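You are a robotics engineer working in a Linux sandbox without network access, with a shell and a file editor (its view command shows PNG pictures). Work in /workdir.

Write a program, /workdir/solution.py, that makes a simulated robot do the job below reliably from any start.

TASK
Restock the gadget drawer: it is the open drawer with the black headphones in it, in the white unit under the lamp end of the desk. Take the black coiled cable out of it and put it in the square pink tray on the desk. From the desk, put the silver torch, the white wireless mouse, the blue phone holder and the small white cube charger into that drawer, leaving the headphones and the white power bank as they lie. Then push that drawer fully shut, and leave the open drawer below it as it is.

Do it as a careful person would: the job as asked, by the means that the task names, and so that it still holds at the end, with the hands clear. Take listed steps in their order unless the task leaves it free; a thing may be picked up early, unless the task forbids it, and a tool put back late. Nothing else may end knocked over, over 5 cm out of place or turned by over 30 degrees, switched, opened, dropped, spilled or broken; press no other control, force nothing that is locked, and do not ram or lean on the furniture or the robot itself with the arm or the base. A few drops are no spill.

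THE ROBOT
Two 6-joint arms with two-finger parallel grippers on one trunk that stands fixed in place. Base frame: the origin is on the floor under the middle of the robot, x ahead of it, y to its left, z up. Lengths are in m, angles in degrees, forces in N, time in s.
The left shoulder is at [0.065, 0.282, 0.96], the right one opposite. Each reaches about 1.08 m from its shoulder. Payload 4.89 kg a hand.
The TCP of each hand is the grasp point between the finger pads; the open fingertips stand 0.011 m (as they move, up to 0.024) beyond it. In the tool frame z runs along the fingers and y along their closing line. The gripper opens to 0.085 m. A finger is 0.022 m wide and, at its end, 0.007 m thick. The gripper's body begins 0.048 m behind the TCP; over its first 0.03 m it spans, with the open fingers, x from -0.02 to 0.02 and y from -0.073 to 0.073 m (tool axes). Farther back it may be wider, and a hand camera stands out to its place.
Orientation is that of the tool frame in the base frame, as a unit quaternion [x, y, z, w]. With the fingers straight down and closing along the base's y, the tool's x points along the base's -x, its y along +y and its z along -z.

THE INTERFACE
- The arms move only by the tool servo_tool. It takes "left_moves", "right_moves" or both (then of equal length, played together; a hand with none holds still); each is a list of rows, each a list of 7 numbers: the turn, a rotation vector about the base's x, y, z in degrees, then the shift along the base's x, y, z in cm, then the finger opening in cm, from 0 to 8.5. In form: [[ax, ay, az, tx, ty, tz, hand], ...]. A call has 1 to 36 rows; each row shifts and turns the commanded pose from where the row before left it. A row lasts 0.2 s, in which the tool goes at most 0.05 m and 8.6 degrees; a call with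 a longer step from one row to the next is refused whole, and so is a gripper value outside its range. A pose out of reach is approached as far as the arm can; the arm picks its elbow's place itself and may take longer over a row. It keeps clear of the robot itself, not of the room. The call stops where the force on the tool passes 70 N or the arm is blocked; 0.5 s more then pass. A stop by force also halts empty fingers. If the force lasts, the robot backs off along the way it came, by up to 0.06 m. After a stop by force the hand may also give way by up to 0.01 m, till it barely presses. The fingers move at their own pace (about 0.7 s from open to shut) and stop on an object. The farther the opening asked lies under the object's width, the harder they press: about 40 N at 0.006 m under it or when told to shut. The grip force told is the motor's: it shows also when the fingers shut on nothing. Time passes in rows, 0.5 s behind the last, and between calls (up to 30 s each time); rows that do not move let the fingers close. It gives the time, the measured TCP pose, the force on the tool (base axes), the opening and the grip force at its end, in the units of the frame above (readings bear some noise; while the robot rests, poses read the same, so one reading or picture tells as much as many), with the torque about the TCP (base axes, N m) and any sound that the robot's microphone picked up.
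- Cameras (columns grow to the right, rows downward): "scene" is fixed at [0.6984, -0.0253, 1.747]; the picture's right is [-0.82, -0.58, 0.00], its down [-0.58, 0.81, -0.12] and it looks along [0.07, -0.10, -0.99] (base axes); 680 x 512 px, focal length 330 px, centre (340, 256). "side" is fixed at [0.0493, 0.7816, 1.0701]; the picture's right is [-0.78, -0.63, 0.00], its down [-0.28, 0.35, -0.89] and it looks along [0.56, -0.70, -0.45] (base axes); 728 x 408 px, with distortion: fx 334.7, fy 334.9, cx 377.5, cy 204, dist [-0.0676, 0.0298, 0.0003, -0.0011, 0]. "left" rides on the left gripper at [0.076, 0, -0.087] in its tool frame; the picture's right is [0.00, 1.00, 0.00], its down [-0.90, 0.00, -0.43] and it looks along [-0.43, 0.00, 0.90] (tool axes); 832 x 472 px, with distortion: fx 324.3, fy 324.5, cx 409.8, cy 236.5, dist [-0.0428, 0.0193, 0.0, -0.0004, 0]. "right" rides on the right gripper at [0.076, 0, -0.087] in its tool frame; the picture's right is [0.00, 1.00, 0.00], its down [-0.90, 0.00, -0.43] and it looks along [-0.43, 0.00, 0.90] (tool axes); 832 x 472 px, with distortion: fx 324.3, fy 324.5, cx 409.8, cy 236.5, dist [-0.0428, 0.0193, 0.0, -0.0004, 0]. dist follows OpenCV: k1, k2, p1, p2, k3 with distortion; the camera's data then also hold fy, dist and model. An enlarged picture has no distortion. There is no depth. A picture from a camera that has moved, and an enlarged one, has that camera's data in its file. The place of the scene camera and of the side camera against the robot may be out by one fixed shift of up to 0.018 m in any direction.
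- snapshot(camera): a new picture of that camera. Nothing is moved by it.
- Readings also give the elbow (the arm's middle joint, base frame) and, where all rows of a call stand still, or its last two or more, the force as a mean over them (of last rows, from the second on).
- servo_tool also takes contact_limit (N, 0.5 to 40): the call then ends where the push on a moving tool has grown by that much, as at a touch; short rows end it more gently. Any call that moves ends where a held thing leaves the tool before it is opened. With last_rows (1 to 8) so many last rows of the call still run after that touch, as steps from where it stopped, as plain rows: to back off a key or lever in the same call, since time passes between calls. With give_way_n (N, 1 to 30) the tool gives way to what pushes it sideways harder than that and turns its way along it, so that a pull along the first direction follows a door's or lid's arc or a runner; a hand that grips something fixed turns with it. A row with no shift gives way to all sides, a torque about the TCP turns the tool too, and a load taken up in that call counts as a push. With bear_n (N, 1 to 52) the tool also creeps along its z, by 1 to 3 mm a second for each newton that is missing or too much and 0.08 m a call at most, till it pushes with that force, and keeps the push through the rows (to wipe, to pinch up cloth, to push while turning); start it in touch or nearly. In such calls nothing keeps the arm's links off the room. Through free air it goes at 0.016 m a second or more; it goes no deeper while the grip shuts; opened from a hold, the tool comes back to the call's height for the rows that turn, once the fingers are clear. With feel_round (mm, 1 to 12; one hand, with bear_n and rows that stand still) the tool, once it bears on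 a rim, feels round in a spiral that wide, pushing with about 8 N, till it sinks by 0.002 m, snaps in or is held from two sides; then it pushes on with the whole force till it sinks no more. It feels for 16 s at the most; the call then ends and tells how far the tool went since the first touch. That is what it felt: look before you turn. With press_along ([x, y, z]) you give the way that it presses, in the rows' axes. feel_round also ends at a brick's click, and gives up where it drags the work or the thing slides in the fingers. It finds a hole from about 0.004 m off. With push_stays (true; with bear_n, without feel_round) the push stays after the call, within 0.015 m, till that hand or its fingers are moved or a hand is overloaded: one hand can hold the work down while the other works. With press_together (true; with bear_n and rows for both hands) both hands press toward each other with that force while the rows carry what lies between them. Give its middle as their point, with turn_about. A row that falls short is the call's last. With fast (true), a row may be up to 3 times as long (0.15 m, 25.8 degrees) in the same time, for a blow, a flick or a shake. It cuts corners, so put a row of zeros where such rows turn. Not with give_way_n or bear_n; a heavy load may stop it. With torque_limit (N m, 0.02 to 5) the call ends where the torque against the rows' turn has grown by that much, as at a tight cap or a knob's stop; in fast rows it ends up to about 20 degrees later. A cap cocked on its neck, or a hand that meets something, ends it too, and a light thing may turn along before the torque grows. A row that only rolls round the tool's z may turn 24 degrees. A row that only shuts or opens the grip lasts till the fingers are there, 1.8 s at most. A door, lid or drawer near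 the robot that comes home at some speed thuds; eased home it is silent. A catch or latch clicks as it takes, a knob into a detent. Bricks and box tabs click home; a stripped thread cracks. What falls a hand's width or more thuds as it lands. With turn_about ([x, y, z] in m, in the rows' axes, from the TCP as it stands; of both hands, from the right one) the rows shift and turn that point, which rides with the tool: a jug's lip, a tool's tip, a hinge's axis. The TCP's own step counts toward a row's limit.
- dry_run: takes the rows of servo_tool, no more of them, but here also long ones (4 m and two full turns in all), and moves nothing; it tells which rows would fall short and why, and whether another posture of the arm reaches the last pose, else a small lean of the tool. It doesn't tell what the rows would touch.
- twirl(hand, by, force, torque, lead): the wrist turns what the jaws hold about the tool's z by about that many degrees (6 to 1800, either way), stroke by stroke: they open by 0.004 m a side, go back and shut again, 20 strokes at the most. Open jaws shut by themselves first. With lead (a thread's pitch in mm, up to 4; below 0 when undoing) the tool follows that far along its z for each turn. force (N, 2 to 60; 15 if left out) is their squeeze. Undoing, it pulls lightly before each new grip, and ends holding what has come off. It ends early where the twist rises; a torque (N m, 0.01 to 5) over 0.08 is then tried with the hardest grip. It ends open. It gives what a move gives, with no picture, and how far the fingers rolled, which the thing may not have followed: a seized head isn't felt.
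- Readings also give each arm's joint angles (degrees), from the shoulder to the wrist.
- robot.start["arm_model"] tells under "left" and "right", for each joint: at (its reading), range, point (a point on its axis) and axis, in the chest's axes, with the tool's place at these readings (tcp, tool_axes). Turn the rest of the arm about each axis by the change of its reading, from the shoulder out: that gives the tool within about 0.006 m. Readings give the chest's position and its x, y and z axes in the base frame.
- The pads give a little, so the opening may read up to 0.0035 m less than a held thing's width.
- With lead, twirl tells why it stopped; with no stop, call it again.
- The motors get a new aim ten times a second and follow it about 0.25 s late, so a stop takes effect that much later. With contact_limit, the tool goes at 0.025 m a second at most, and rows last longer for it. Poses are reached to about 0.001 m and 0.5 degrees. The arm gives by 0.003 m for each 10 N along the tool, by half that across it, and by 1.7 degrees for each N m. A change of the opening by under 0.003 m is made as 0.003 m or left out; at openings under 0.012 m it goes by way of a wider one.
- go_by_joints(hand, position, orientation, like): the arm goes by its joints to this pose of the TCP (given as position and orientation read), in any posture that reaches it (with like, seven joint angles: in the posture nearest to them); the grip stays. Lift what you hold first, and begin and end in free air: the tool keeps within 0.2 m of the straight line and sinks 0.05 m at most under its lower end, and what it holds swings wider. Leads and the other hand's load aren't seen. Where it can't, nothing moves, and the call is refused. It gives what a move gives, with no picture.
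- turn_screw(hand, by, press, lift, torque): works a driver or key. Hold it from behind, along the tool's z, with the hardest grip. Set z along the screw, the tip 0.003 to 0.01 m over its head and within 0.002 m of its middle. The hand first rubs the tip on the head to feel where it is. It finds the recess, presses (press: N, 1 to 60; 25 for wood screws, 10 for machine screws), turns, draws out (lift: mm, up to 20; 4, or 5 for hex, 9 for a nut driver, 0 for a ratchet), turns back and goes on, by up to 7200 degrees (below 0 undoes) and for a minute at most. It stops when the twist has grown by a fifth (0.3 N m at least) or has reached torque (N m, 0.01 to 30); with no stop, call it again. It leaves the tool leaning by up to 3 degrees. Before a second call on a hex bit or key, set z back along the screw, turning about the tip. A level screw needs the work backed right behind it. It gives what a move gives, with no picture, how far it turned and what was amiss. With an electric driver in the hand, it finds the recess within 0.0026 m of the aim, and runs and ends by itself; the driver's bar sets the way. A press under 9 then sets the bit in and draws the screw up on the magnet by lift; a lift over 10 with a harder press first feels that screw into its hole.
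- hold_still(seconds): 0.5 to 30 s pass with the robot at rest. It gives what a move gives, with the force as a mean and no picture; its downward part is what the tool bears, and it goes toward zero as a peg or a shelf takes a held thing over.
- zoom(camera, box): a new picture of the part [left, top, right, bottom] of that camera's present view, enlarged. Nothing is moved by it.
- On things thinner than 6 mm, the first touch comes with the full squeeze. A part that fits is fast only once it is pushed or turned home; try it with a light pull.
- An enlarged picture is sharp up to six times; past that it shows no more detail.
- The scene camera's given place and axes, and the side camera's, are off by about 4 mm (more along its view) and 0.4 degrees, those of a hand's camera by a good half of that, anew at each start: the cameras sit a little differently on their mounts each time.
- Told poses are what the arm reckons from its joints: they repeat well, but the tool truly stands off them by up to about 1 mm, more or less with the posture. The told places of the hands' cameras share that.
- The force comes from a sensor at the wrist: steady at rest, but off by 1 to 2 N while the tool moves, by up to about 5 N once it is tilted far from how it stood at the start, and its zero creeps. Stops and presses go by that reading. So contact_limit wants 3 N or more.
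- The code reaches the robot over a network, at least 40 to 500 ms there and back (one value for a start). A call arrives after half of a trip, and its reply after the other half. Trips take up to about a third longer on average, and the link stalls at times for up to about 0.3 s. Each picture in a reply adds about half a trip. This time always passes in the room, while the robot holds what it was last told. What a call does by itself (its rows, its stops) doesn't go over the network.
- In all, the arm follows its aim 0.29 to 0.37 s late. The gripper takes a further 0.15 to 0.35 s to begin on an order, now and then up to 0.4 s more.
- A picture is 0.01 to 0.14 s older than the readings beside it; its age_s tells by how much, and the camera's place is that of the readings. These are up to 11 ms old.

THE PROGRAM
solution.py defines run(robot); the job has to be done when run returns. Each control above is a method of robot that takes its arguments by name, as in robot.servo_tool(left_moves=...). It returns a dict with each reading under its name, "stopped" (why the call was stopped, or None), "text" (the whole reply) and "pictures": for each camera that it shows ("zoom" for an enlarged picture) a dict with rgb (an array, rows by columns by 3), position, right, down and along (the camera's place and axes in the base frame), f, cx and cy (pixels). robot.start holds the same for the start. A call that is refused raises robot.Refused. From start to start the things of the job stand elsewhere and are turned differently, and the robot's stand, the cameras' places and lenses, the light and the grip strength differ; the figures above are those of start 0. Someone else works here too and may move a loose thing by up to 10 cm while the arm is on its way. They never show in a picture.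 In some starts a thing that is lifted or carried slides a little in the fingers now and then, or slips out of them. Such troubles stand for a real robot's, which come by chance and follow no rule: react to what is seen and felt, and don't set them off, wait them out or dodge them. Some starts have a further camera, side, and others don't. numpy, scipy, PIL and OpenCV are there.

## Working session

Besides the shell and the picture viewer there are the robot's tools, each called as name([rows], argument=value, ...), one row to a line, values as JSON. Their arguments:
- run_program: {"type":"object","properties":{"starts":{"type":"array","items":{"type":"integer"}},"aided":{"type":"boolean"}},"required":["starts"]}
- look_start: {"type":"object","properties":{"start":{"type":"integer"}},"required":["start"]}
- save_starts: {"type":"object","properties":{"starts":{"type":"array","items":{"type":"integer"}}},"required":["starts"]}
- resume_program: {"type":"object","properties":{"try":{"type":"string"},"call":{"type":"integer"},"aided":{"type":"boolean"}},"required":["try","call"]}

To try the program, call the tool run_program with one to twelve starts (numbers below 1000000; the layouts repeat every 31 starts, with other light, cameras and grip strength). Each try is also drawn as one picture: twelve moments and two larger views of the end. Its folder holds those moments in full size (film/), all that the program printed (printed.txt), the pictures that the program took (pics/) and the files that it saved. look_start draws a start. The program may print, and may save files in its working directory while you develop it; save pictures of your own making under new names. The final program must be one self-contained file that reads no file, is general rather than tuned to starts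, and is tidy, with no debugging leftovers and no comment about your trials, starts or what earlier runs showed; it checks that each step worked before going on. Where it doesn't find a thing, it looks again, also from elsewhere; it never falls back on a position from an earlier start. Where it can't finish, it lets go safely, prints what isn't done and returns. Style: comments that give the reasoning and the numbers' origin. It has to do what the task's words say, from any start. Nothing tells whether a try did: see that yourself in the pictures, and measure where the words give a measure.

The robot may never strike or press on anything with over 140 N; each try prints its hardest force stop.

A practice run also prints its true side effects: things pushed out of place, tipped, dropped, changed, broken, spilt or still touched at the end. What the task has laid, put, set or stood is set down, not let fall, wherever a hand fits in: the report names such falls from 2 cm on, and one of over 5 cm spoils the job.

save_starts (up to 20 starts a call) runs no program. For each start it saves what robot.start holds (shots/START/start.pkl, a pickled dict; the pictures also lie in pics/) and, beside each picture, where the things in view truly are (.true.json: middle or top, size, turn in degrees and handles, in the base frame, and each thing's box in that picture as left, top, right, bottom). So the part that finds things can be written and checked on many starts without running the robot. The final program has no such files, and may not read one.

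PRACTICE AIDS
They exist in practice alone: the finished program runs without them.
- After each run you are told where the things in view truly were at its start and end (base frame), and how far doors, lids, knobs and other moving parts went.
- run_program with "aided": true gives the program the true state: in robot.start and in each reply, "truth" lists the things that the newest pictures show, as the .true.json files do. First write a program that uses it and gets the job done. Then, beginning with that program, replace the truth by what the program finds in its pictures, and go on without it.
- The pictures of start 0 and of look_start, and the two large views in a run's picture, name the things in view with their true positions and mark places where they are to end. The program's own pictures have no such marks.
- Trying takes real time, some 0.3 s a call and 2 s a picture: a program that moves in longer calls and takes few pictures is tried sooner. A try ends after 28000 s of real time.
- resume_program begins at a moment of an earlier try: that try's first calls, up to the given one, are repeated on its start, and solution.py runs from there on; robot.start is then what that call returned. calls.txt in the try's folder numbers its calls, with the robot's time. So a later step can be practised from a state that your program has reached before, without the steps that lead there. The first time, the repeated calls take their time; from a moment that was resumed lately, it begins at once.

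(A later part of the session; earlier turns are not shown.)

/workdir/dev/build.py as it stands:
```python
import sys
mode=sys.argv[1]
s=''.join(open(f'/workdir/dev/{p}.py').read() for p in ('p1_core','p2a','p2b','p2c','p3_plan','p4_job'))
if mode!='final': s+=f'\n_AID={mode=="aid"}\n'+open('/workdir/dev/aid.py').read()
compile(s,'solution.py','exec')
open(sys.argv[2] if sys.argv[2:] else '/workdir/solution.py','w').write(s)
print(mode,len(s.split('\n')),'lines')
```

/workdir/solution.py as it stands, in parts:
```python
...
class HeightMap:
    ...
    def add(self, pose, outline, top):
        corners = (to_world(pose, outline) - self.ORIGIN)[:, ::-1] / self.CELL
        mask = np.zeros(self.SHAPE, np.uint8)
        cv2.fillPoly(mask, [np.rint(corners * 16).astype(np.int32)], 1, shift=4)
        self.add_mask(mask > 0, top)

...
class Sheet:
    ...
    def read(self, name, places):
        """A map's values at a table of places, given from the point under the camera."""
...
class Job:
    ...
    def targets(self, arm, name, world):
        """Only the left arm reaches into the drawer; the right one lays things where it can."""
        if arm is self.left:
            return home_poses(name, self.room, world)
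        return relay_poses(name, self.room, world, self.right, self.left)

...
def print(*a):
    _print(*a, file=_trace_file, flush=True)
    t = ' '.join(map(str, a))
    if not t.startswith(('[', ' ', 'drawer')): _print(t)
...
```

```bash
cd /workdir; python3 dev/sum3.py 041; mkdir -p dev/bak6; cp dev/p1_core.py dev/p2a.py dev/p2b.py dev/p2c.py dev/p3_plan.py dev/p4_job.py dev/bak6/; grep -i "tray" runs/041_start*/trace.txt | grep survey | cut -c1-170
```

```text
041_start1041 The drawer is restocked and shut.
    note survey torch [ 0.945 -0.382 0.734 65.248] 0.34 REJECTED err [-1.5 0.4 0. -1.8]
    [84] t=152.6 left at [0.8551, 0.0401, 0.7893] F [0.1, -0.3, 0.0] w 0.0173 | stopped in row 4 (left hand): the held thing left the tool; the commanded
   Trouble: the silver torch slipped out of the fingers
    release mouse [ 0.803 -0.242 0.734 139.656] early 0.0169
    note confirm charger [ 0.812 0.002 0.734 90.467] 0.38 ok err [-0.7 3.1 0. 10.5]
041_start1081 The drawer is restocked and shut.
   [132] t=242.8 still_there charger False
041_start1108 The drawer is restocked and shut.
    note survey charger [ 0.908 0.131 0.734 201.935] 0.49 REJECTED err [ 0.1 -0.3 0. -0.1]
    [67] t=126.8 right at [0.7881, -0.2704, 0.813] F [0.0, -0.4, 0.4] w 0.0173 | stopped in row 7 (right hand): the held thing left the tool; the command
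   Trouble: the silver torch slipped out of the fingers
   [100] t=189.3 take torch left stance [ 0.773 -0.316 0.765] [-195. -35. 7.] open 0.054 w 0.03 cost 6.6 gripw 0.0296
041_start1139 The drawer is restocked and shut.
    note survey charger [ 0.893 0.123 0.734 22.191] 0.47 REJECTED err [ -14.7 -8.4 0. -179.8]
   [42] t=79.1 still_there cable False
    release mouse [0.528 0.3 0.287 0. ] early 0.0127
041_start140 The drawer is restocked and shut.
041_start141 The drawer is restocked and shut.
   [99] t=195.6 take mouse left stance [ 0.779 -0.219 0.762] [-106. 21. 7.] open 0.084 w 0.06 cost 5.2 gripw 0.0549
    release holder [ 0.464 0.254 0.287 270. ] early 0.0125
041_start142 The drawer is restocked and shut.
   [39] t=76.8 still_there cable False
041_start143 The drawer is restocked and shut.
   [59] t=106.0 still_there torch False
    note update torch [ 0.852 -0.497 0.734 175.4 ] 0.62 ok err [ 0.2 -1.5 10. -2.6]
    note update torch [ 0.852 -0.498 0.734 174.814] 0.84 ok err [ 0.2 -2.5 10. -3.2]
    note confirm torch [ 0.787 0.146 0.734 259.569] 0.79 ok err [ 2.6 1.8 10. -3.4]
    note update torch [ 0.791 0.142 0.734 262.238] 0.53 ok err [ 7.1 -1.7 10. -0.8]
    note confirm torch [ 0.468 0.368 0.287 -0.215] 0.83 ok err [-0.1 4.3 10. -3.2]
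041_start144 The drawer is restocked and shut.
    note refresh power bank [0.444 0.144 0.287 0. ] 0.46 REJECTED err [ 24.4 -25.9 0. -3. ]
041_start145 The drawer is restocked and shut.
    note survey bottle [0.989 0.304 0.734 0.716] 0.93 ok err [-1.3 -5.8 0. -0.3]
041_start146 The drawer is restocked and shut.
    note survey charger [ 0.986 -0.102 0.734 250.128] 0.46 REJECTED err [-0.1 -1.9 0. -3.9]
   [42] t=89.2 still_there cable False
041_start147 The drawer is restocked and shut.
    note survey torch [ 0.81 -0.404 0.734 355.748] 0.33 REJECTED err [-1.5 0. 0. 0.7]
runs/041_start1041/trace.txt:      note survey tray [ 0.872 -0.121  0.734 -0.289] 0.68 ok err [-2.9 -1.2  0.  -0.3]
runs/041_start1081/trace.txt:      note survey tray [ 0.872 -0.071  0.734  0.   ] 0.89 ok err [-2.7 -0.5  0.   0. ]
runs/041_start1108/trace.txt:      note survey tray [ 0.822 -0.02   0.734  0.289] 0.71 ok err [-2.5  0.3  0.   0.3]
runs/041_start1139/trace.txt:      note survey tray [ 0.822 -0.022  0.734  0.   ] 0.69 ok err [-2.8 -1.6  0.   0. ]
runs/041_start140/trace.txt:      note survey tray [ 0.873 -0.019  0.734  0.   ] 0.84 ok err [-2.  1.  0.  0.]
runs/041_start141/trace.txt:      note survey tray [ 0.873 -0.07   0.734  0.   ] 0.80 ok err [-1.9 -0.4  0.   0. ]
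runs/041_start142/trace.txt:      note survey tray [ 0.871 -0.119  0.734  0.   ] 0.78 ok err [-3.9  0.6  0.   0. ]
runs/041_start143/trace.txt:      note survey tray [ 0.874 -0.019  0.734  0.   ] 0.83 ok err [-1.2  1.1  0.   0. ]
runs/041_start144/trace.txt:      note survey tray [ 0.823 -0.071  0.734  0.   ] 0.80 ok err [-2.2 -0.9  0.   0. ]
runs/041_start145/trace.txt:      note survey tray [ 0.873 -0.121  0.734 -0.289] 0.83 ok err [-2.1 -1.1  0.  -0.3]
runs/041_start146/trace.txt:      note survey tray [ 0.873 -0.07   0.734 -0.106] 0.67 ok err [-1.7  0.1  0.  -0.1]
runs/041_start147/trace.txt:      note survey tray [ 0.821 -0.02   0.734  0.   ] 0.74 ok err [-3.5  0.   0.   0. ]
```

```bash
cd /workdir; export OMP_NUM_THREADS=1; python3 dev/build.py final; awk 'length>100' solution.py | wc -l; grep -n -i -E "open\(|pickle|truth|debug|trial|start [0-9]|earlier|TODO|print\(" solution.py; python3 -m pyflakes solution.py 2>&1 | head; python3 - <<'EOF'
import ast,re
s=open('/workdir/solution.py').read(); t=ast.parse(s)
names=set()
for n in ast.walk(t):
    if isinstance(n,(ast.FunctionDef,ast.ClassDef)): names.add(n.name)
for n in t.body:
    if isinstance(n,ast.Assign):
        for x in ast.walk(n.targets[0]):
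            if isinstance(x,ast.Name): names.add(x.id)
print('used once:',[n for n in names if len(re.findall(r'\b'+n+r'\b',s))<2])
EOF
```

```text
final 2136 lines
0
2031:                print(f"Trouble: {trouble}")
2133:            print(f"Giving up: {trouble}")
2135:    print("Not done: " + "; ".join(undone) if undone else "The drawer is restocked and shut.")
python3.13: No module named pyflakes
used once: []
```

run_program(starts=[200,201,202,203,204,205,206,207,208,209,210,211])

```text
start 200: the program ran to its end; ended at 350 s after 162 calls; force stops 0; side effects: none; picture: runs/042_start200/film.png
truly, at the start (base frame, m): coiled cable middle [0.463, 0.367, 0.294], turned 32.0 degrees; pink tray top [0.825, -0.02, 0.737], turned -90.0 degrees; torch middle [0.837, -0.464, 0.756], turned -33.0 degrees; inside of the left unit middle drawer top [0.575, 0.3, 0.287], turned -90.0 degrees; white wireless mouse middle [0.782, -0.188, 0.751], turned 67.0 degrees; blue phone holder middle [0.819, 0.157, 0.745], turned -41.0 degrees; small white charger middle [0.712, 0.262, 0.747], turned -126.0 degrees; left unit middle drawer middle [0.558, 0.3, 0.331], slid to 0.41 (shut 0.0, open 0.42); sticky notes middle [0.79, 0.38, 0.739], turned -82.0 degrees; lid middle [0.94, 0.41, 0.944], turned -90.0 degrees; water bottle middle [0.94, 0.41, 0.84], turned -90.0 degrees; marker pen middle [0.82, 0.24, 0.743], turned -20.0 degrees; wireless mouse scroll wheel middle [0.792, -0.163, 0.756], turned to 0.0 degrees (shut 0.0, open 360.0); mug middle [1.0, 0.3, 0.781], turned 50.0 degrees; pink tray middle [0.825, -0.02, 0.749], turned -90.0 degrees; highlighter middle [0.83, 0.23, 0.581], turned 5.0 degrees
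truly, at the end (base frame, m): coiled cable middle [0.814, -0.014, 0.745], turned 10.0 degrees; pink tray top [0.825, -0.02, 0.737], turned -90.0 degrees; torch middle [0.836, 0.365, 0.309], turned -1.0 degrees; white wireless mouse middle [0.946, 0.297, 0.304], turned 178.0 degrees; blue phone holder middle [0.832, 0.303, 0.298], turned -90.0 degrees; small white charger middle [0.952, 0.192, 0.3], turned -91.0 degrees; left unit middle drawer middle [0.968, 0.3, 0.331], slid to 0.0 (shut 0.0, open 0.42)
truly, parts that move: left unit middle drawer slides from 0 (shut) to 420 (open) mm: 410 at the start, -0 to 410 on the way, 0 at the end; wireless mouse scroll wheel turns from 0 (shut) to 360 (open) degrees: 0 at the start, 0 to 0 on the way, 0 at the end; tester key slides from 0 (shut) to 2 (open) mm: -0 at the start, -0 to -0 on the way, -0 at the end; battery charger switch slides from 0 (shut) to 12 (open) mm: 0 at the start, 0 to 0 on the way, 0 at the end; left unit second drawer slides from 0 (shut) to 420 (open) mm: 401.3 at the start, 401.3 to 401.3 on the way, 401.3 at the end; left unit top drawer slides from 0 (shut) to 420 (open) mm: 0 at the start, 0 to 0 on the way, 0 at the end; waste bin bail turns from 0 (shut) to 120 (open) degrees: -0 at the start, -0 to -0 on the way, -0 at the end; left unit fourth drawer slides from 0 (shut) to 420 (open) mm: 0 at the start, 0 to 0 on the way, 0 at the end
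The drawer is restocked and shut.

start 201: the program ran to its end; ended at 423 s after 203 calls; force stops 0; side effects: none; picture: runs/042_start201/film.png
truly, at the start (base frame, m): coiled cable middle [0.424, 0.295, 0.294], turned -147.0 degrees; pink tray top [0.825, -0.12, 0.737], turned -90.0 degrees; torch middle [0.798, -0.293, 0.756], turned 35.0 degrees; inside of the left unit middle drawer top [0.575, 0.2, 0.287], turned -90.0 degrees; white wireless mouse middle [0.722, -0.454, 0.751], turned 80.0 degrees; blue phone holder middle [0.752, 0.023, 0.745], turned 20.0 degrees; small white charger middle [0.713, -0.067, 0.747], turned 106.0 degrees; left unit middle drawer middle [0.558, 0.2, 0.331], slid to 0.41 (shut 0.0, open 0.42); sticky notes middle [0.79, 0.28, 0.739], turned -82.0 degrees; lid middle [0.94, 0.31, 0.944], turned -90.0 degrees; wireless mouse scroll wheel middle [0.727, -0.428, 0.756], turned to 0.0 degrees (shut 0.0, open 360.0); pink tray middle [0.825, -0.12, 0.749], turned -90.0 degrees; marker pen middle [0.82, 0.14, 0.743], turned -20.0 degrees
truly, at the end (base frame, m): coiled cable middle [0.83, -0.104, 0.745], turned 161.0 degrees; pink tray top [0.825, -0.12, 0.737], turned -90.0 degrees; torch middle [0.833, 0.268, 0.309], turned 0.0 degrees; white wireless mouse middle [0.948, 0.203, 0.304], turned 0.0 degrees; blue phone holder middle [0.829, 0.206, 0.298], turned -90.0 degrees; small white charger middle [0.935, 0.13, 0.3], turned 0.0 degrees; left unit middle drawer middle [0.968, 0.2, 0.331], slid to -0.0 (shut 0.0, open 0.42)
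truly, parts that move: left unit middle drawer slides from 0 (shut) to 420 (open) mm: 410 at the start, -0 to 410 on the way, -0 at the end; wireless mouse scroll wheel turns from 0 (shut) to 360 (open) degrees: 0 at the start, 0 to 0 on the way, 0 at the end; tester key slides from 0 (shut) to 2 (open) mm: -0 at the start, -0 to -0 on the way, -0 at the end; battery charger switch slides from 0 (shut) to 12 (open) mm: 0 at the start, 0 to 0 on the way, 0 at the end; left unit second drawer slides from 0 (shut) to 420 (open) mm: 401.3 at the start, 401.3 to 401.3 on the way, 401.3 at the end; lavalier microphone box lid turns from 0 (shut) to 170 (open) degrees: -0 at the start, -0 to -0 on the way, -0 at the end; waste bin bail turns from 0 (shut) to 120 (open) degrees: -0 at the start, -0 to -0 on the way, -0 at the end; left unit top drawer slides from 0 (shut) to 420 (open) mm: 0 at the start, 0 to 0 on the way, 0 at the end
The drawer is restocked and shut.

start 202: the program ran to its end; ended at 354 s after 162 calls; force stops 0; side effects: none; picture: runs/042_start202/film.png
truly, at the start (base frame, m): coiled cable middle [0.5, 0.339, 0.294], turned -38.0 degrees; pink tray top [0.875, -0.02, 0.737], turned -90.0 degrees; torch middle [0.941, -0.227, 0.756], turned -49.0 degrees; inside of the left unit middle drawer top [0.625, 0.3, 0.287], turned -90.0 degrees; white wireless mouse middle [0.791, -0.185, 0.751], turned -43.0 degrees; blue phone holder middle [0.761, 0.086, 0.745], turned 86.0 degrees; small white charger middle [0.837, 0.124, 0.747], turned -23.0 degrees; left unit middle drawer middle [0.608, 0.3, 0.331], slid to 0.41 (shut 0.0, open 0.42); sticky notes middle [0.84, 0.38, 0.739], turned -82.0 degrees; wireless mouse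 scroll wheel middle [0.811, -0.204, 0.756], turned to 0.0 degrees (shut 0.0, open 360.0); lid middle [0.99, 0.41, 0.944], turned -90.0 degrees; marker pen middle [0.87, 0.24, 0.743], turned -20.0 degrees
truly, at the end (base frame, m): coiled cable middle [0.865, -0.016, 0.745], turned -31.0 degrees; pink tray top [0.875, -0.02, 0.737], turned -90.0 degrees; torch middle [0.92, 0.366, 0.309], turned 0.0 degrees; white wireless mouse middle [1.013, 0.288, 0.304], turned 0.0 degrees; blue phone holder middle [0.885, 0.306, 0.298], turned -178.0 degrees; small white charger middle [1.006, 0.187, 0.3], turned -90.0 degrees; left unit middle drawer middle [1.018, 0.3, 0.331], slid to -0.0 (shut 0.0, open 0.42)
truly, parts that move: left unit middle drawer slides from 0 (shut) to 420 (open) mm: 410 at the start, -0 to 410 on the way, -0 at the end; wireless mouse scroll wheel turns from 0 (shut) to 360 (open) degrees: 0 at the start, 0 to 0 on the way, -0 at the end; tester key slides from 0 (shut) to 2 (open) mm: -0 at the start, -0 to -0 on the way, -0 at the end; battery charger switch slides from 0 (shut) to 12 (open) mm: 0 at the start, 0 to 0 on the way, 0 at the end; left unit second drawer slides from 0 (shut) to 420 (open) mm: 401.3 at the start, 401.3 to 401.3 on the way, 401.3 at the end; lavalier microphone box lid turns from 0 (shut) to 170 (open) degrees: -0 at the start, -0 to -0 on the way, -0 at the end; waste bin bail turns from 0 (shut) to 120 (open) degrees: -0 at the start, -0 to -0 on the way, -0 at the end; left unit top drawer slides from 0 (shut) to 420 (open) mm: 0 at the start, 0 to 0 on the way, 0 at the end
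The drawer is restocked and shut.

start 203: the program ran to its end; ended at 366 s after 163 calls; force stops 0; side effects: none; picture: runs/042_start203/film.png
truly, at the start (base frame, m): coiled cable middle [0.419, 0.317, 0.294], turned -153.0 degrees; pink tray top [0.875, -0.07, 0.737], turned -90.0 degrees; torch middle [0.879, -0.472, 0.756], turned -30.0 degrees; inside of the left unit middle drawer top [0.625, 0.25, 0.287], turned -90.0 degrees; white wireless mouse middle [0.778, -0.235, 0.751], turned 75.0 degrees; blue phone holder middle [0.786, 0.085, 0.745], turned -10.0 degrees; small white charger middle [0.948, 0.116, 0.747], turned -97.0 degrees; left unit middle drawer middle [0.608, 0.25, 0.331], slid to 0.41 (shut 0.0, open 0.42); sticky notes middle [0.84, 0.33, 0.739], turned -82.0 degrees; wireless mouse scroll wheel middle [0.785, -0.209, 0.756], turned to 0.0 degrees (shut 0.0, open 360.0); lid middle [0.99, 0.36, 0.944], turned -90.0 degrees; marker pen middle [0.87, 0.19, 0.743], turned -20.0 degrees; water bottle middle [0.99, 0.36, 0.84], turned -90.0 degrees; pink tray middle [0.875, -0.07, 0.749], turned -90.0 degrees
truly, at the end (base frame, m): coiled cable middle [0.87, -0.068, 0.745], turned -37.0 degrees; pink tray top [0.875, -0.07, 0.737], turned -90.0 degrees; torch middle [0.885, 0.317, 0.309], turned 0.0 degrees; white wireless mouse middle [1.009, 0.248, 0.304], turned 178.0 degrees; blue phone holder middle [0.882, 0.255, 0.298], turned -90.0 degrees; small white charger middle [0.998, 0.14, 0.3], turned -90.0 degrees; left unit middle drawer middle [1.018, 0.25, 0.331], slid to -0.0 (shut 0.0, open 0.42)
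truly, parts that move: left unit middle drawer slides from 0 (shut) to 420 (open) mm: 410 at the start, -0 to 410 on the way, -0 at the end; wireless mouse scroll wheel turns from 0 (shut) to 360 (open) degrees: 0 at the start, 0 to 0 on the way, -0 at the end; tester key slides from 0 (shut) to 2 (open) mm: -0 at the start, -0 to -0 on the way, -0 at the end; battery charger switch slides from 0 (shut) to 12 (open) mm: 0 at the start, 0 to 0 on the way, 0 at the end; left unit second drawer slides from 0 (shut) to 420 (open) mm: 401.3 at the start, 401.3 to 401.3 on the way, 401.3 at the end; waste bin bail turns from 0 (shut) to 120 (open) degrees: -0 at the start, -0 to -0 on the way, -0 at the end; left unit top drawer slides from 0 (shut) to 420 (open) mm: 0 at the start, 0 to 0 on the way, 0 at the end; left unit fourth drawer slides from 0 (shut) to 420 (open) mm: 0 at the start, 0 to 0 on the way, 0 at the end
The drawer is restocked and shut.

start 204: the program ran to its end; ended at 479 s after 229 calls; force stops 0; side effects: desk mouse was dropped, not set down; white wireless mouse was let fall 41 cm into its place; picture: runs/042_start204/film.png
truly, at the start (base frame, m): coiled cable middle [0.47, 0.28, 0.294], turned -40.0 degrees; pink tray top [0.875, -0.12, 0.737], turned -90.0 degrees; torch middle [0.946, -0.382, 0.756], turned 67.0 degrees; inside of the left unit middle drawer top [0.625, 0.2, 0.287], turned -90.0 degrees; white wireless mouse middle [0.789, -0.393, 0.751], turned 147.0 degrees; blue phone holder middle [0.779, 0.004, 0.745], turned 57.0 degrees; small white charger middle [0.93, 0.047, 0.747], turned 136.0 degrees; left unit middle drawer middle [0.608, 0.2, 0.331], slid to 0.41 (shut 0.0, open 0.42);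 sticky notes middle [0.84, 0.28, 0.739], turned -82.0 degrees; lid middle [0.99, 0.31, 0.944], turned -90.0 degrees
truly, at the end (base frame, m): coiled cable middle [0.881, -0.121, 0.745], turned 144.0 degrees; pink tray top [0.875, -0.12, 0.737], turned -90.0 degrees; torch middle [0.9, 0.267, 0.309], turned -1.0 degrees; white wireless mouse middle [1.006, 0.107, 0.303], turned -47.0 degrees; blue phone holder middle [0.887, 0.206, 0.298], turned -91.0 degrees; small white charger middle [1.012, 0.188, 0.3], turned 90.0 degrees; left unit middle drawer middle [1.018, 0.2, 0.331], slid to -0.0 (shut 0.0, open 0.42)
truly, parts that move: left unit middle drawer slides from 0 (shut) to 420 (open) mm: 410 at the start, -0 to 410 on the way, -0 at the end; wireless mouse scroll wheel turns from 0 (shut) to 360 (open) degrees: 0 at the start, -15.5 to 0 on the way, -15.5 at the end; tester key slides from 0 (shut) to 2 (open) mm: -0 at the start, -0 to -0 on the way, -0 at the end; battery charger switch slides from 0 (shut) to 12 (open) mm: 0 at the start, 0 to 0 on the way, 0 at the end; left unit second drawer slides from 0 (shut) to 420 (open) mm: 401.3 at the start, 401.3 to 401.3 on the way, 401.3 at the end; lavalier microphone box lid turns from 0 (shut) to 170 (open) degrees: -0 at the start, -0 to -0 on the way, -0 at the end; waste bin bail turns from 0 (shut) to 120 (open) degrees: -0 at the start, -0 to -0 on the way, -0 at the end; left unit top drawer slides from 0 (shut) to 420 (open) mm: 0 at the start, 0 to 0 on the way, 0 at the end
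Trouble: the white wireless mouse slipped out of the fingers
Trouble: neither arm can take the white wireless mouse where it lies
Trouble: neither arm can take the white wireless mouse where it lies
Trouble: neither arm can take the white wireless mouse where it lies
Trouble: neither arm can take the white wireless mouse where it lies
Trouble: neither arm can take the white wireless mouse where it lies
Trouble: neither arm can take the white wireless mouse where it lies
Trouble: neither arm can take the white wireless mouse where it lies
Trouble: neither arm can take the white wireless mouse where it lies
Not done: the white wireless mouse fell into the drawer and was not laid anew

start 205: the program ran to its end; ended at 329 s after 161 calls; force stops 0; side effects: none; picture: runs/042_start205/film.png
truly, at the start (base frame, m): coiled cable middle [0.441, 0.325, 0.294], turned 25.0 degrees; pink tray top [0.875, -0.02, 0.737], turned -90.0 degrees; torch middle [0.84, -0.445, 0.756], turned 169.0 degrees; inside of the left unit middle drawer top [0.625, 0.3, 0.287], turned -90.0 degrees; white wireless mouse middle [0.815, -0.15, 0.751], turned -90.0 degrees; blue phone holder middle [0.859, 0.111, 0.745], turned 90.0 degrees; small white charger middle [0.934, 0.093, 0.747], turned -157.0 degrees; left unit middle drawer middle [0.608, 0.3, 0.331], slid to 0.41 (shut 0.0, open 0.42); wireless mouse scroll wheel middle [0.815, -0.177, 0.756], turned to 0.0 degrees (shut 0.0, open 360.0); pink tray middle [0.875, -0.02, 0.749], turned -90.0 degrees; sticky notes middle [0.84, 0.38, 0.739], turned -82.0 degrees; marker pen middle [0.87, 0.24, 0.743], turned -20.0 degrees; lid middle [0.99, 0.41, 0.944], turned -90.0 degrees
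truly, at the end (base frame, m): coiled cable middle [0.882, -0.018, 0.745], turned 147.0 degrees; pink tray top [0.875, -0.02, 0.737], turned -90.0 degrees; torch middle [0.884, 0.359, 0.309], turned 180.0 degrees; white wireless mouse middle [0.982, 0.298, 0.304], turned -180.0 degrees; blue phone holder middle [0.868, 0.3, 0.298], turned -179.0 degrees; small white charger middle [0.991, 0.226, 0.3], turned -180.0 degrees; left unit middle drawer middle [1.018, 0.3, 0.331], slid to -0.0 (shut 0.0, open 0.42)
truly, parts that move: left unit middle drawer slides from 0 (shut) to 420 (open) mm: 410 at the start, -0 to 410 on the way, -0 at the end; wireless mouse scroll wheel turns from 0 (shut) to 360 (open) degrees: 0 at the start, 0 to 0 on the way, -0 at the end; tester key slides from 0 (shut) to 2 (open) mm: -0 at the start, -0 to -0 on the way, -0 at the end; battery charger switch slides from 0 (shut) to 12 (open) mm: 0 at the start, 0 to 0 on the way, 0 at the end; left unit second drawer slides from 0 (shut) to 420 (open) mm: 401.3 at the start, 401.3 to 401.3 on the way, 401.3 at the end; lavalier microphone box lid turns from 0 (shut) to 170 (open) degrees: -0 at the start, -0 to -0 on the way, -0 at the end; waste bin bail turns from 0 (shut) to 120 (open) degrees: -0 at the start, -0 to -0 on the way, -0 at the end; left unit top drawer slides from 0 (shut) to 420 (open) mm: 0 at the start, 0 to 0 on the way, 0 at the end
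The drawer is restocked and shut.

start 206: the program ran to its end; ended at 341 s after 162 calls; force stops 0; side effects: none; picture: runs/042_start206/film.png
truly, at the start (base frame, m): coiled cable middle [0.482, 0.295, 0.294], turned 125.0 degrees; pink tray top [0.825, -0.07, 0.737], turned -90.0 degrees; torch middle [0.865, -0.53, 0.756], turned -33.0 degrees; inside of the left unit middle drawer top [0.575, 0.25, 0.287], turned -90.0 degrees; white wireless mouse middle [0.738, -0.221, 0.751], turned -82.0 degrees; blue phone holder middle [0.726, 0.097, 0.745], turned 167.0 degrees; small white charger middle [0.823, 0.095, 0.747], turned -29.0 degrees; left unit middle drawer middle [0.558, 0.25, 0.331], slid to 0.41 (shut 0.0, open 0.42); wireless mouse scroll wheel middle [0.742, -0.248, 0.756], turned to 0.0 degrees (shut 0.0, open 360.0); sticky notes middle [0.79, 0.33, 0.739], turned -82.0 degrees; lid middle [0.94, 0.36, 0.944], turned -90.0 degrees; marker pen middle [0.82, 0.19, 0.743], turned -20.0 degrees; water bottle middle [0.94, 0.36, 0.84], turned -90.0 degrees; pink tray middle [0.825, -0.07, 0.749], turned -90.0 degrees
truly, at the end (base frame, m): coiled cable middle [0.83, -0.064, 0.745], turned -152.0 degrees; pink tray top [0.825, -0.07, 0.737], turned -90.0 degrees; torch middle [0.845, 0.312, 0.309], turned -1.0 degrees; white wireless mouse middle [0.955, 0.242, 0.304], turned 0.0 degrees; blue phone holder middle [0.83, 0.254, 0.298], turned -90.0 degrees; small white charger middle [0.948, 0.139, 0.3], turned -90.0 degrees; left unit middle drawer middle [0.968, 0.25, 0.331], slid to 0.0 (shut 0.0, open 0.42)
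truly, parts that move: left unit middle drawer slides from 0 (shut) to 420 (open) mm: 410 at the start, -0 to 410 on the way, 0 at the end; wireless mouse scroll wheel turns from 0 (shut) to 360 (open) degrees: 0 at the start, 0 to 0 on the way, -0 at the end; tester key slides from 0 (shut) to 2 (open) mm: -0 at the start, -0 to -0 on the way, -0 at the end; battery charger switch slides from 0 (shut) to 12 (open) mm: 0 at the start, 0 to 0 on the way, 0 at the end; left unit second drawer slides from 0 (shut) to 420 (open) mm: 401.3 at the start, 401.3 to 401.3 on the way, 401.3 at the end; waste bin bail turns from 0 (shut) to 120 (open) degrees: -0 at the start, -0 to -0 on the way, -0 at the end; left unit top drawer slides from 0 (shut) to 420 (open) mm: 0 at the start, 0 to 0 on the way, 0 at the end; left unit fourth drawer slides from 0 (shut) to 420 (open) mm: 0 at the start, 0 to 0 on the way, 0 at the end
The drawer is restocked and shut.

start 207: the program ran to its end; ended at 423 s after 202 calls; force stops 0; side effects: none; picture: runs/042_start207/film.png
truly, at the start (base frame, m): coiled cable middle [0.485, 0.263, 0.294], turned -68.0 degrees; pink tray top [0.875, -0.12, 0.737], turned -90.0 degrees; torch middle [0.902, -0.537, 0.756], turned 22.0 degrees; inside of the left unit middle drawer top [0.625, 0.2, 0.287], turned -90.0 degrees; white wireless mouse middle [0.89, -0.343, 0.751], turned -119.0 degrees; blue phone holder middle [0.765, -0.005, 0.745], turned -45.0 degrees; small white charger middle [0.999, -0.011, 0.747], turned -155.0 degrees; left unit middle drawer middle [0.608, 0.2, 0.331], slid to 0.41 (shut 0.0, open 0.42); lid middle [0.99, 0.31, 0.944], turned -90.0 degrees; sticky notes middle [0.84,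 0.28, 0.739], turned -82.0 degrees; wireless mouse scroll wheel middle [0.877, -0.367, 0.756], turned to 0.0 degrees (shut 0.0, open 360.0); water bottle middle [0.99, 0.31, 0.84], turned -90.0 degrees; marker pen middle [0.87, 0.14, 0.743], turned -20.0 degrees; pink tray middle [0.875, -0.12, 0.749], turned -90.0 degrees
truly, at the end (base frame, m): coiled cable middle [0.88, -0.121, 0.745], turned 144.0 degrees; pink tray top [0.875, -0.12, 0.737], turned -90.0 degrees; torch middle [0.885, 0.267, 0.309], turned 0.0 degrees; white wireless mouse middle [0.993, 0.199, 0.304], turned -179.0 degrees; blue phone holder middle [0.884, 0.203, 0.298], turned -90.0 degrees; small white charger middle [0.992, 0.127, 0.3], turned -180.0 degrees; left unit middle drawer middle [1.018, 0.2, 0.331], slid to 0.0 (shut 0.0, open 0.42)
truly, parts that move: left unit middle drawer slides from 0 (shut) to 420 (open) mm: 410 at the start, -0 to 410 on the way, 0 at the end; wireless mouse scroll wheel turns from 0 (shut) to 360 (open) degrees: 0 at the start, 0 to 0 on the way, 0 at the end; tester key slides from 0 (shut) to 2 (open) mm: -0 at the start, -0 to -0 on the way, -0 at the end; battery charger switch slides from 0 (shut) to 12 (open) mm: 0 at the start, 0 to 0 on the way, 0 at the end; left unit second drawer slides from 0 (shut) to 420 (open) mm: 401.3 at the start, 401.3 to 401.3 on the way, 401.3 at the end; waste bin bail turns from 0 (shut) to 120 (open) degrees: -0 at the start, -0 to -0 on the way, -0 at the end; left unit top drawer slides from 0 (shut) to 420 (open) mm: 0 at the start, 0 to 0 on the way, 0 at the end; left unit fourth drawer slides from 0 (shut) to 420 (open) mm: 0 at the start, 0 to 0 on the way, 0 at the end
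The drawer is restocked and shut.

start 208: the program ran to its end; ended at 407 s after 195 calls; force stops 0; side effects: none; picture: runs/042_start208/film.png
truly, at the start (base frame, m): coiled cable middle [0.479, 0.346, 0.294], turned -160.0 degrees; pink tray top [0.875, -0.07, 0.737], turned -90.0 degrees; torch middle [0.83, -0.413, 0.756], turned -111.0 degrees; inside of the left unit middle drawer top [0.625, 0.25, 0.287], turned -90.0 degrees; white wireless mouse middle [0.787, -0.236, 0.751], turned 109.0 degrees; blue phone holder middle [0.782, 0.051, 0.745], turned -41.0 degrees; small white charger middle [0.986, -0.1, 0.747], turned -106.0 degrees; left unit middle drawer middle [0.608, 0.25, 0.331], slid to 0.41 (shut 0.0, open 0.42); wireless mouse scroll wheel middle [0.778, -0.211, 0.756], turned to 0.0 degrees (shut 0.0, open 360.0); pink tray middle [0.875, -0.07, 0.749], turned -90.0 degrees; sticky notes middle [0.84, 0.33, 0.739], turned -82.0 degrees
truly, at the end (base frame, m): coiled cable middle [0.868, -0.069, 0.745], turned -31.0 degrees; torch middle [0.884, 0.316, 0.309], turned 0.0 degrees; white wireless mouse middle [0.992, 0.244, 0.304], turned -91.0 degrees; blue phone holder middle [0.877, 0.257, 0.298], turned 90.0 degrees; small white charger middle [0.997, 0.142, 0.3], turned -90.0 degrees; left unit middle drawer middle [1.018, 0.25, 0.331], slid to -0.0 (shut 0.0, open 0.42)
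truly, parts that move: left unit middle drawer slides from 0 (shut) to 420 (open) mm: 410 at the start, -0 to 410 on the way, -0 at the end; wireless mouse scroll wheel turns from 0 (shut) to 360 (open) degrees: 0 at the start, 0 to 0 on the way, -0 at the end; tester key slides from 0 (shut) to 2 (open) mm: -0 at the start, -0 to -0 on the way, -0 at the end; battery charger switch slides from 0 (shut) to 12 (open) mm: 0 at the start, 0 to 0 on the way, 0 at the end; watch band box lid turns from 0 (shut) to 170 (open) degrees: -0 at the start, -0 to -0 on the way, -0 at the end; left unit second drawer slides from 0 (shut) to 420 (open) mm: 401.3 at the start, 401.3 to 401.3 on the way, 401.3 at the end; waste bin bail turns from 0 (shut) to 120 (open) degrees: -0 at the start, -0 to -0 on the way, -0 at the end; left unit top drawer slides from 0 (shut) to 420 (open) mm: 0 at the start, 0 to 0 on the way, 0 at the end
The drawer is restocked and shut.

start 209: the program ran to its end; ended at 387 s after 170 calls; force stops 0; side effects: none; picture: runs/042_start209/film.png
truly, at the start (base frame, m): coiled cable middle [0.417, 0.358, 0.294], turned 62.0 degrees; pink tray top [0.825, -0.02, 0.737], turned -90.0 degrees; torch middle [0.811, -0.404, 0.756], turned -5.0 degrees; inside of the left unit middle drawer top [0.575, 0.3, 0.287], turned -90.0 degrees; white wireless mouse middle [0.765, -0.15, 0.751], turned -90.0 degrees; blue phone holder middle [0.791, 0.148, 0.745], turned 16.0 degrees; small white charger middle [0.908, 0.131, 0.747], turned -158.0 degrees; left unit middle drawer middle [0.558, 0.3, 0.331], slid to 0.41 (shut 0.0, open 0.42); sticky notes middle [0.79, 0.38, 0.739], turned -82.0 degrees; wireless mouse scroll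 wheel middle [0.765, -0.177, 0.756], turned to 0.0 degrees (shut 0.0, open 360.0); marker pen middle [0.82, 0.24, 0.743], turned -20.0 degrees; pink tray middle [0.825, -0.02, 0.749], turned -90.0 degrees; lid middle [0.94, 0.41, 0.944], turned -90.0 degrees
truly, at the end (base frame, m): coiled cable middle [0.82, -0.017, 0.745], turned -28.0 degrees; pink tray top [0.825, -0.02, 0.737], turned -90.0 degrees; torch middle [0.831, 0.367, 0.307], turned -178.0 degrees; white wireless mouse middle [0.945, 0.3, 0.304], turned 0.0 degrees; blue phone holder middle [0.833, 0.305, 0.298], turned 90.0 degrees; small white charger middle [0.947, 0.226, 0.3], turned -180.0 degrees; left unit middle drawer middle [0.968, 0.3, 0.331], slid to 0.0 (shut 0.0, open 0.42)
truly, parts that move: left unit middle drawer slides from 0 (shut) to 420 (open) mm: 410 at the start, -0 to 410 on the way, 0 at the end; wireless mouse scroll wheel turns from 0 (shut) to 360 (open) degrees: 0 at the start, 0 to 0 on the way, -0 at the end; tester key slides from 0 (shut) to 2 (open) mm: -0 at the start, -0 to -0 on the way, -0 at the end; battery charger switch slides from 0 (shut) to 12 (open) mm: 0 at the start, 0 to 0 on the way, 0 at the end; left unit second drawer slides from 0 (shut) to 420 (open) mm: 401.3 at the start, 401.3 to 401.3 on the way, 401.3 at the end; waste bin bail turns from 0 (shut) to 120 (open) degrees: -0 at the start, -0 to -0 on the way, -0 at the end; left unit top drawer slides from 0 (shut) to 420 (open) mm: 0 at the start, 0 to 0 on the way, 0 at the end; left unit fourth drawer slides from 0 (shut) to 420 (open) mm: 0 at the start, 0 to 0 on the way, 0 at the end
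The drawer is restocked and shut.

start 210: the program ran to its end; ended at 368 s after 191 calls; force stops 0; side effects: none; picture: runs/042_start210/film.png
truly, at the start (base frame, m): coiled cable middle [0.442, 0.376, 0.294], turned 64.0 degrees; pink tray top [0.825, -0.02, 0.737], turned -90.0 degrees; torch middle [0.821, -0.334, 0.756], turned 105.0 degrees; inside of the left unit middle drawer top [0.575, 0.3, 0.287], turned -90.0 degrees; white wireless mouse middle [0.885, -0.149, 0.751], turned -10.0 degrees; blue phone holder middle [0.725, 0.117, 0.745], turned 72.0 degrees; small white charger middle [0.829, 0.148, 0.747], turned -150.0 degrees; left unit middle drawer middle [0.558, 0.3, 0.331], slid to 0.41 (shut 0.0, open 0.42); lid middle [0.94, 0.41, 0.944], turned -90.0 degrees; sticky notes middle [0.79, 0.38, 0.739], turned -82.0 degrees; water bottle middle [0.94, 0.41, 0.84], turned -90.0 degrees; pink tray middle [0.825, -0.02, 0.749], turned -90.0 degrees; marker pen middle [0.82, 0.24, 0.743], turned -20.0 degrees; wireless mouse scroll wheel middle [0.911, -0.154, 0.756], turned to 0.0 degrees (shut 0.0, open 360.0)
truly, at the end (base frame, m): coiled cable middle [0.819, -0.02, 0.745], turned -30.0 degrees; pink tray top [0.825, -0.02, 0.737], turned -90.0 degrees; torch middle [0.851, 0.366, 0.309], turned 0.0 degrees; white wireless mouse middle [0.963, 0.3, 0.304], turned 0.0 degrees; blue phone holder middle [0.836, 0.3, 0.298], turned 178.0 degrees; small white charger middle [0.947, 0.227, 0.3], turned 179.0 degrees; left unit middle drawer middle [0.968, 0.3, 0.331], slid to 0.0 (shut 0.0, open 0.42)
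truly, parts that move: left unit middle drawer slides from 0 (shut) to 420 (open) mm: 410 at the start, -0 to 410 on the way, 0 at the end; wireless mouse scroll wheel turns from 0 (shut) to 360 (open) degrees: 0 at the start, 0 to 0 on the way, 0 at the end; tester key slides from 0 (shut) to 2 (open) mm: -0 at the start, -0 to -0 on the way, -0 at the end; battery charger switch slides from 0 (shut) to 12 (open) mm: 0 at the start, 0 to 0 on the way, 0 at the end; watch band box lid turns from 0 (shut) to 170 (open) degrees: -0 at the start, -0 to -0 on the way, -0 at the end; left unit second drawer slides from 0 (shut) to 420 (open) mm: 401.3 at the start, 401.3 to 401.3 on the way, 401.3 at the end; waste bin bail turns from 0 (shut) to 120 (open) degrees: -0 at the start, -0 to -0 on the way, -0 at the end; left unit top drawer slides from 0 (shut) to 420 (open) mm: 0 at the start, 0 to 0 on the way, 0 at the end
The drawer is restocked and shut.

start 211: the program ran to its end; ended at 397 s after 192 calls; force stops 0; side effects: none; picture: runs/042_start211/film.png
truly, at the start (base frame, m): coiled cable middle [0.41, 0.381, 0.294], turned 29.0 degrees; pink tray top [0.875, -0.02, 0.737], turned -90.0 degrees; torch middle [0.922, -0.214, 0.756], turned -65.0 degrees; inside of the left unit middle drawer top [0.625, 0.3, 0.287], turned -90.0 degrees; white wireless mouse middle [0.771, -0.155, 0.751], turned 96.0 degrees; blue phone holder middle [0.989, 0.111, 0.745], turned 39.0 degrees; small white charger middle [0.881, 0.166, 0.747], turned 61.0 degrees; left unit middle drawer middle [0.608, 0.3, 0.331], slid to 0.41 (shut 0.0, open 0.42); wireless mouse scroll wheel middle [0.768, -0.128, 0.756], turned to 0.0 degrees (shut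 0.0, open 360.0); sticky notes middle [0.84, 0.38, 0.739], turned -82.0 degrees; lid middle [0.99, 0.41, 0.944], turned -90.0 degrees; marker pen middle [0.87, 0.24, 0.743], turned -20.0 degrees; water bottle middle [0.99, 0.41, 0.84], turned -90.0 degrees; pink tray middle [0.875, -0.02, 0.749], turned -90.0 degrees
truly, at the end (base frame, m): coiled cable middle [0.881, -0.025, 0.745], turned 144.0 degrees; pink tray top [0.875, -0.02, 0.737], turned -90.0 degrees; torch middle [0.887, 0.368, 0.309], turned -1.0 degrees; white wireless mouse middle [1.0, 0.298, 0.304], turned -180.0 degrees; blue phone holder middle [0.884, 0.307, 0.298], turned -179.0 degrees; small white charger middle [1.004, 0.193, 0.3], turned -90.0 degrees; left unit middle drawer middle [1.018, 0.3, 0.331], slid to -0.0 (shut 0.0, open 0.42)
truly, parts that move: left unit middle drawer slides from 0 (shut) to 420 (open) mm: 410 at the start, -0 to 410 on the way, -0 at the end; wireless mouse scroll wheel turns from 0 (shut) to 360 (open) degrees: 0 at the start, 0 to 0 on the way, -0 at the end; tester key slides from 0 (shut) to 2 (open) mm: -0 at the start, -0 to -0 on the way, -0 at the end; battery charger switch slides from 0 (shut) to 12 (open) mm: 0 at the start, 0 to 0 on the way, 0 at the end; left unit second drawer slides from 0 (shut) to 420 (open) mm: 401.3 at the start, 401.3 to 401.3 on the way, 401.3 at the end; lavalier microphone box lid turns from 0 (shut) to 170 (open) degrees: -0 at the start, -0 to -0 on the way, -0 at the end; waste bin bail turns from 0 (shut) to 120 (open) degrees: -0 at the start, -0 to -0 on the way, -0 at the end; left unit top drawer slides from 0 (shut) to 420 (open) mm: 0 at the start, 0 to 0 on the way, 0 at the end
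Trouble: the fingers met something on their way to the blue phone holder
The drawer is restocked and shut.
```

```bash
cd /workdir; cp solution.py dev/bak6/solution_final_042.py; ls runs/042_start204 runs/042_start204/pics | head -100 | tr '\n' ' '; echo; sed -n 1,400p runs/042_start204/calls.txt | cut -c1-110 | sed -n 105,200p
```

```text
runs/042_start204: calls.txt film film.png pics printed.txt solution.py  runs/042_start204/pics: 000_left.json 000_left.png 000_right.json 000_right.png 000_scene.json 000_scene.png 000_side.json 000_side.png 002_left.json 002_left.png 004_left.json 004_left.png 011_left.json 011_left.png 015_left.json 015_left.png 018_left.json 018_left.png 025_right.json 025_right.png 028_right.json 028_right.png 032_right.json 032_right.png 039_left.json 039_left.png 042_left.json 042_left.png 046_left.json 046_left.png 049_left.json 049_left.png 058_left.json 058_left.png 066_left.json 066_left.png 072_right.json 072_right.png 075_right.json 075_right.png 083_right.json 083_right.png 090_right.json 090_right.png 096_left.json 096_left.png 099_left.json 099_left.png 108_left.json 108_left.png 115_left.json 115_left.png 121_right.json 121_right.png 123_right.json 123_right.png 130_right.json 130_right.png 137_right.json 137_right.png 143_left.json 143_left.png 145_left.json 145_left.png 156_left.json 156_left.png 159_left.json 159_left.png 162_left.json 162_left.png 165_left.json 165_left.png 169_left.json 169_left.png 172_left.json 172_left.png 175_left.json 175_left.png 178_left.json 178_left.png 182_left.json 182_left.png 185_left.json 185_left.png 189_left.json 189_left.png 191_left.json 191_left.png 199_left.json 199_left.png 205_left.json 
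105 222.2 s servo_tool
106 225.7 s servo_tool
107 227.5 s servo_tool
108 229.5 s servo_tool
109 231.2 s servo_tool
110 231.5 s snapshot
111 232.7 s dry_run
112 238.1 s servo_tool
113 238.4 s dry_run
114 243.2 s servo_tool
115 243.5 s snapshot
116 246.3 s servo_tool
117 246.7 s snapshot
118 251.1 s servo_tool
119 252.9 s servo_tool
120 254.8 s servo_tool
121 255.2 s dry_run
122 258.4 s servo_tool
123 260.2 s servo_tool
124 260.6 s dry_run
125 265.2 s servo_tool
126 265.5 s snapshot
127 266.1 s dry_run
128 268.3 s servo_tool
129 268.6 s snapshot
130 272.7 s dry_run
131 274.9 s servo_tool
132 275.2 s snapshot
133 275.8 s dry_run
134 278.0 s servo_tool
135 278.3 s snapshot
136 282.3 s dry_run
137 284.5 s servo_tool
138 284.8 s snapshot
139 285.4 s dry_run
140 287.6 s servo_tool
141 287.9 s snapshot
142 291.9 s dry_run
143 293.9 s servo_tool
144 294.2 s snapshot
145 294.8 s dry_run
146 297.0 s servo_tool
147 297.3 s snapshot
148 301.4 s dry_run
149 303.5 s servo_tool
150 303.9 s snapshot
151 304.4 s dry_run
152 306.4 s servo_tool
153 306.8 s snapshot
154 310.3 s dry_run
155 315.4 s servo_tool
156 315.8 s snapshot
157 318.3 s servo_tool
158 318.6 s snapshot
159 322.3 s servo_tool
160 324.1 s servo_tool
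161 325.9 s servo_tool
162 326.4 s dry_run
163 334.6 s servo_tool
164 337.0 s servo_tool
165 337.3 s snapshot
166 339.1 s servo_tool
167 342.5 s servo_tool
168 344.3 s servo_tool
169 346.3 s servo_tool
170 347.9 s servo_tool
171 348.3 s snapshot
172 349.9 s dry_run
173 356.0 s servo_tool
174 356.4 s snapshot
175 358.9 s servo_tool
176 359.2 s snapshot
177 363.1 s servo_tool
178 364.6 s servo_tool
179 366.5 s servo_tool
180 366.9 s dry_run
181 374.9 s servo_tool
182 375.2 s snapshot
183 377.4 s servo_tool
184 380.9 s servo_tool
185 382.6 s servo_tool
186 384.5 s servo_tool
187 386.2 s servo_tool
188 386.5 s snapshot
189 387.7 s dry_run
190 394.1 s servo_tool
191 394.4 s snapshot
192 396.1 s dry_run
193 401.0 s servo_tool
194 401.4 s snapshot
195 401.9 s dry_run
196 404.1 s servo_tool
197 404.4 s snapshot
198 407.9 s dry_run
199 409.9 s servo_tool
200 410.3 s snapshot
```

View /workdir/runs/042_start204/film.png

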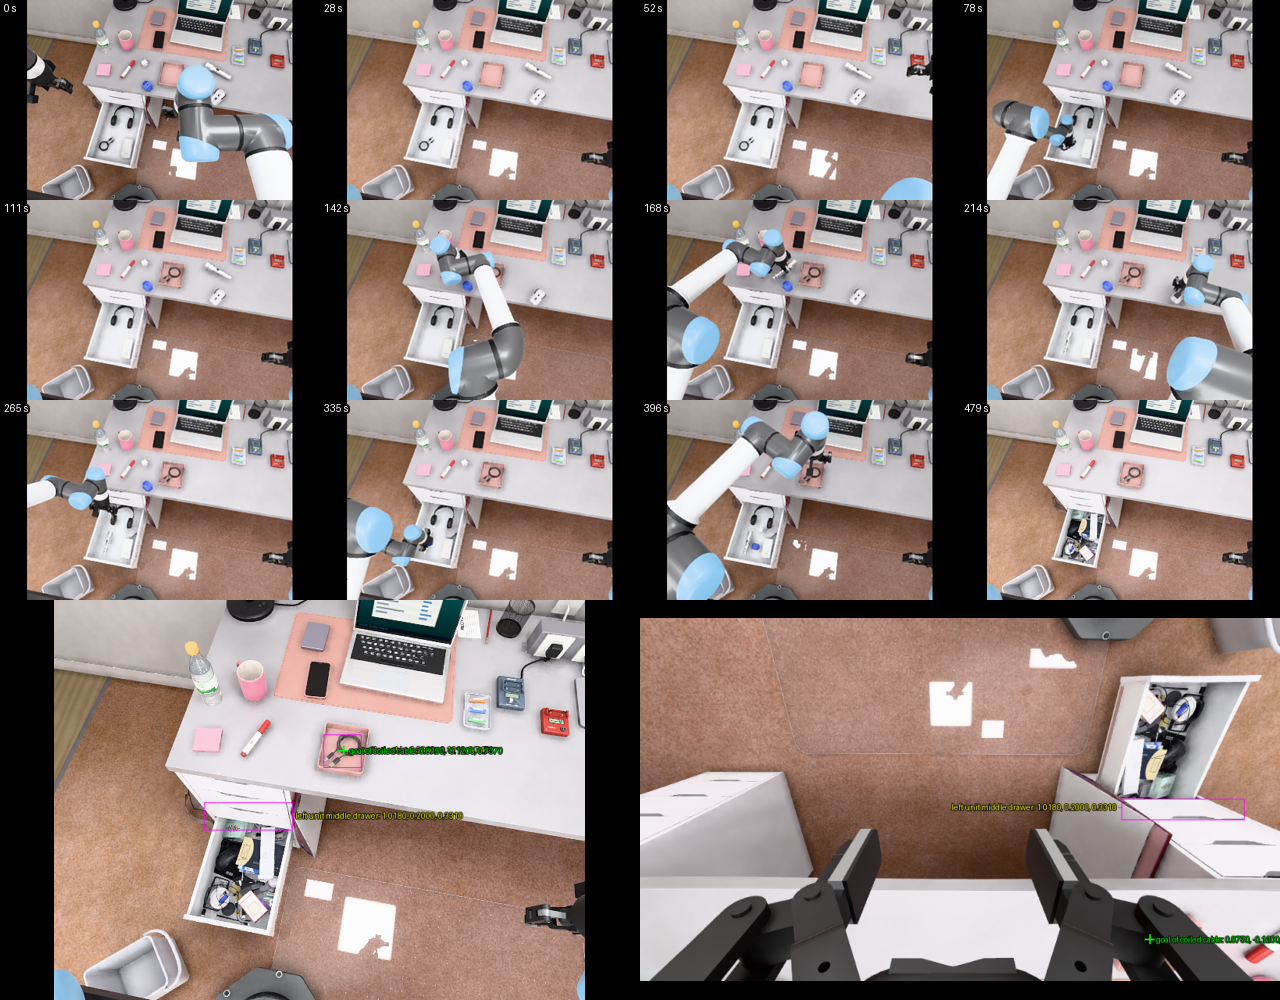

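```bash
cd /workdir; python3 - <<'EOF'
from PIL import Image
import glob
fs=['159_left','162_left','165_left','205_left']
W=Image.new('RGB',(1664,944))
for k,f in enumerate(fs):
    W.paste(Image.open(f'runs/042_start204/pics/{f}.png').convert('RGB'),((k%2)*832,(k//2)*472))
W.save('v/f204.png')
EOF
ls runs/042_start204/pics | grep png | tail -22 | tr '\n' ' '; cat runs/042_start204/pics/159_left.json | head -c 600
```

```text
175_left.png 178_left.png 182_left.png 185_left.png 189_left.png 191_left.png 199_left.png 205_left.png 209_left.png 211_left.png 218_left.png 224_left.png 227_left.png 231_left.png 234_left.png 237_left.png 240_left.png 244_left.png 247_left.png 250_left.png 253_left.png 267_left.png {"position": [0.5112, 0.2008, 0.6532], "right": [0.001, 1.0, -0.0013], "down": [0.9838, -0.0007, 0.1793], "along": [0.1793, -0.0014, -0.9838], "f": 324.3, "cx": 409.8, "cy": 236.5, "fy": 324.5, "dist": [-0.0428, 0.0193, 0.0, -0.0004, 0], "model": "radial", "age_s": 0.015}1:# notes (dev)
```

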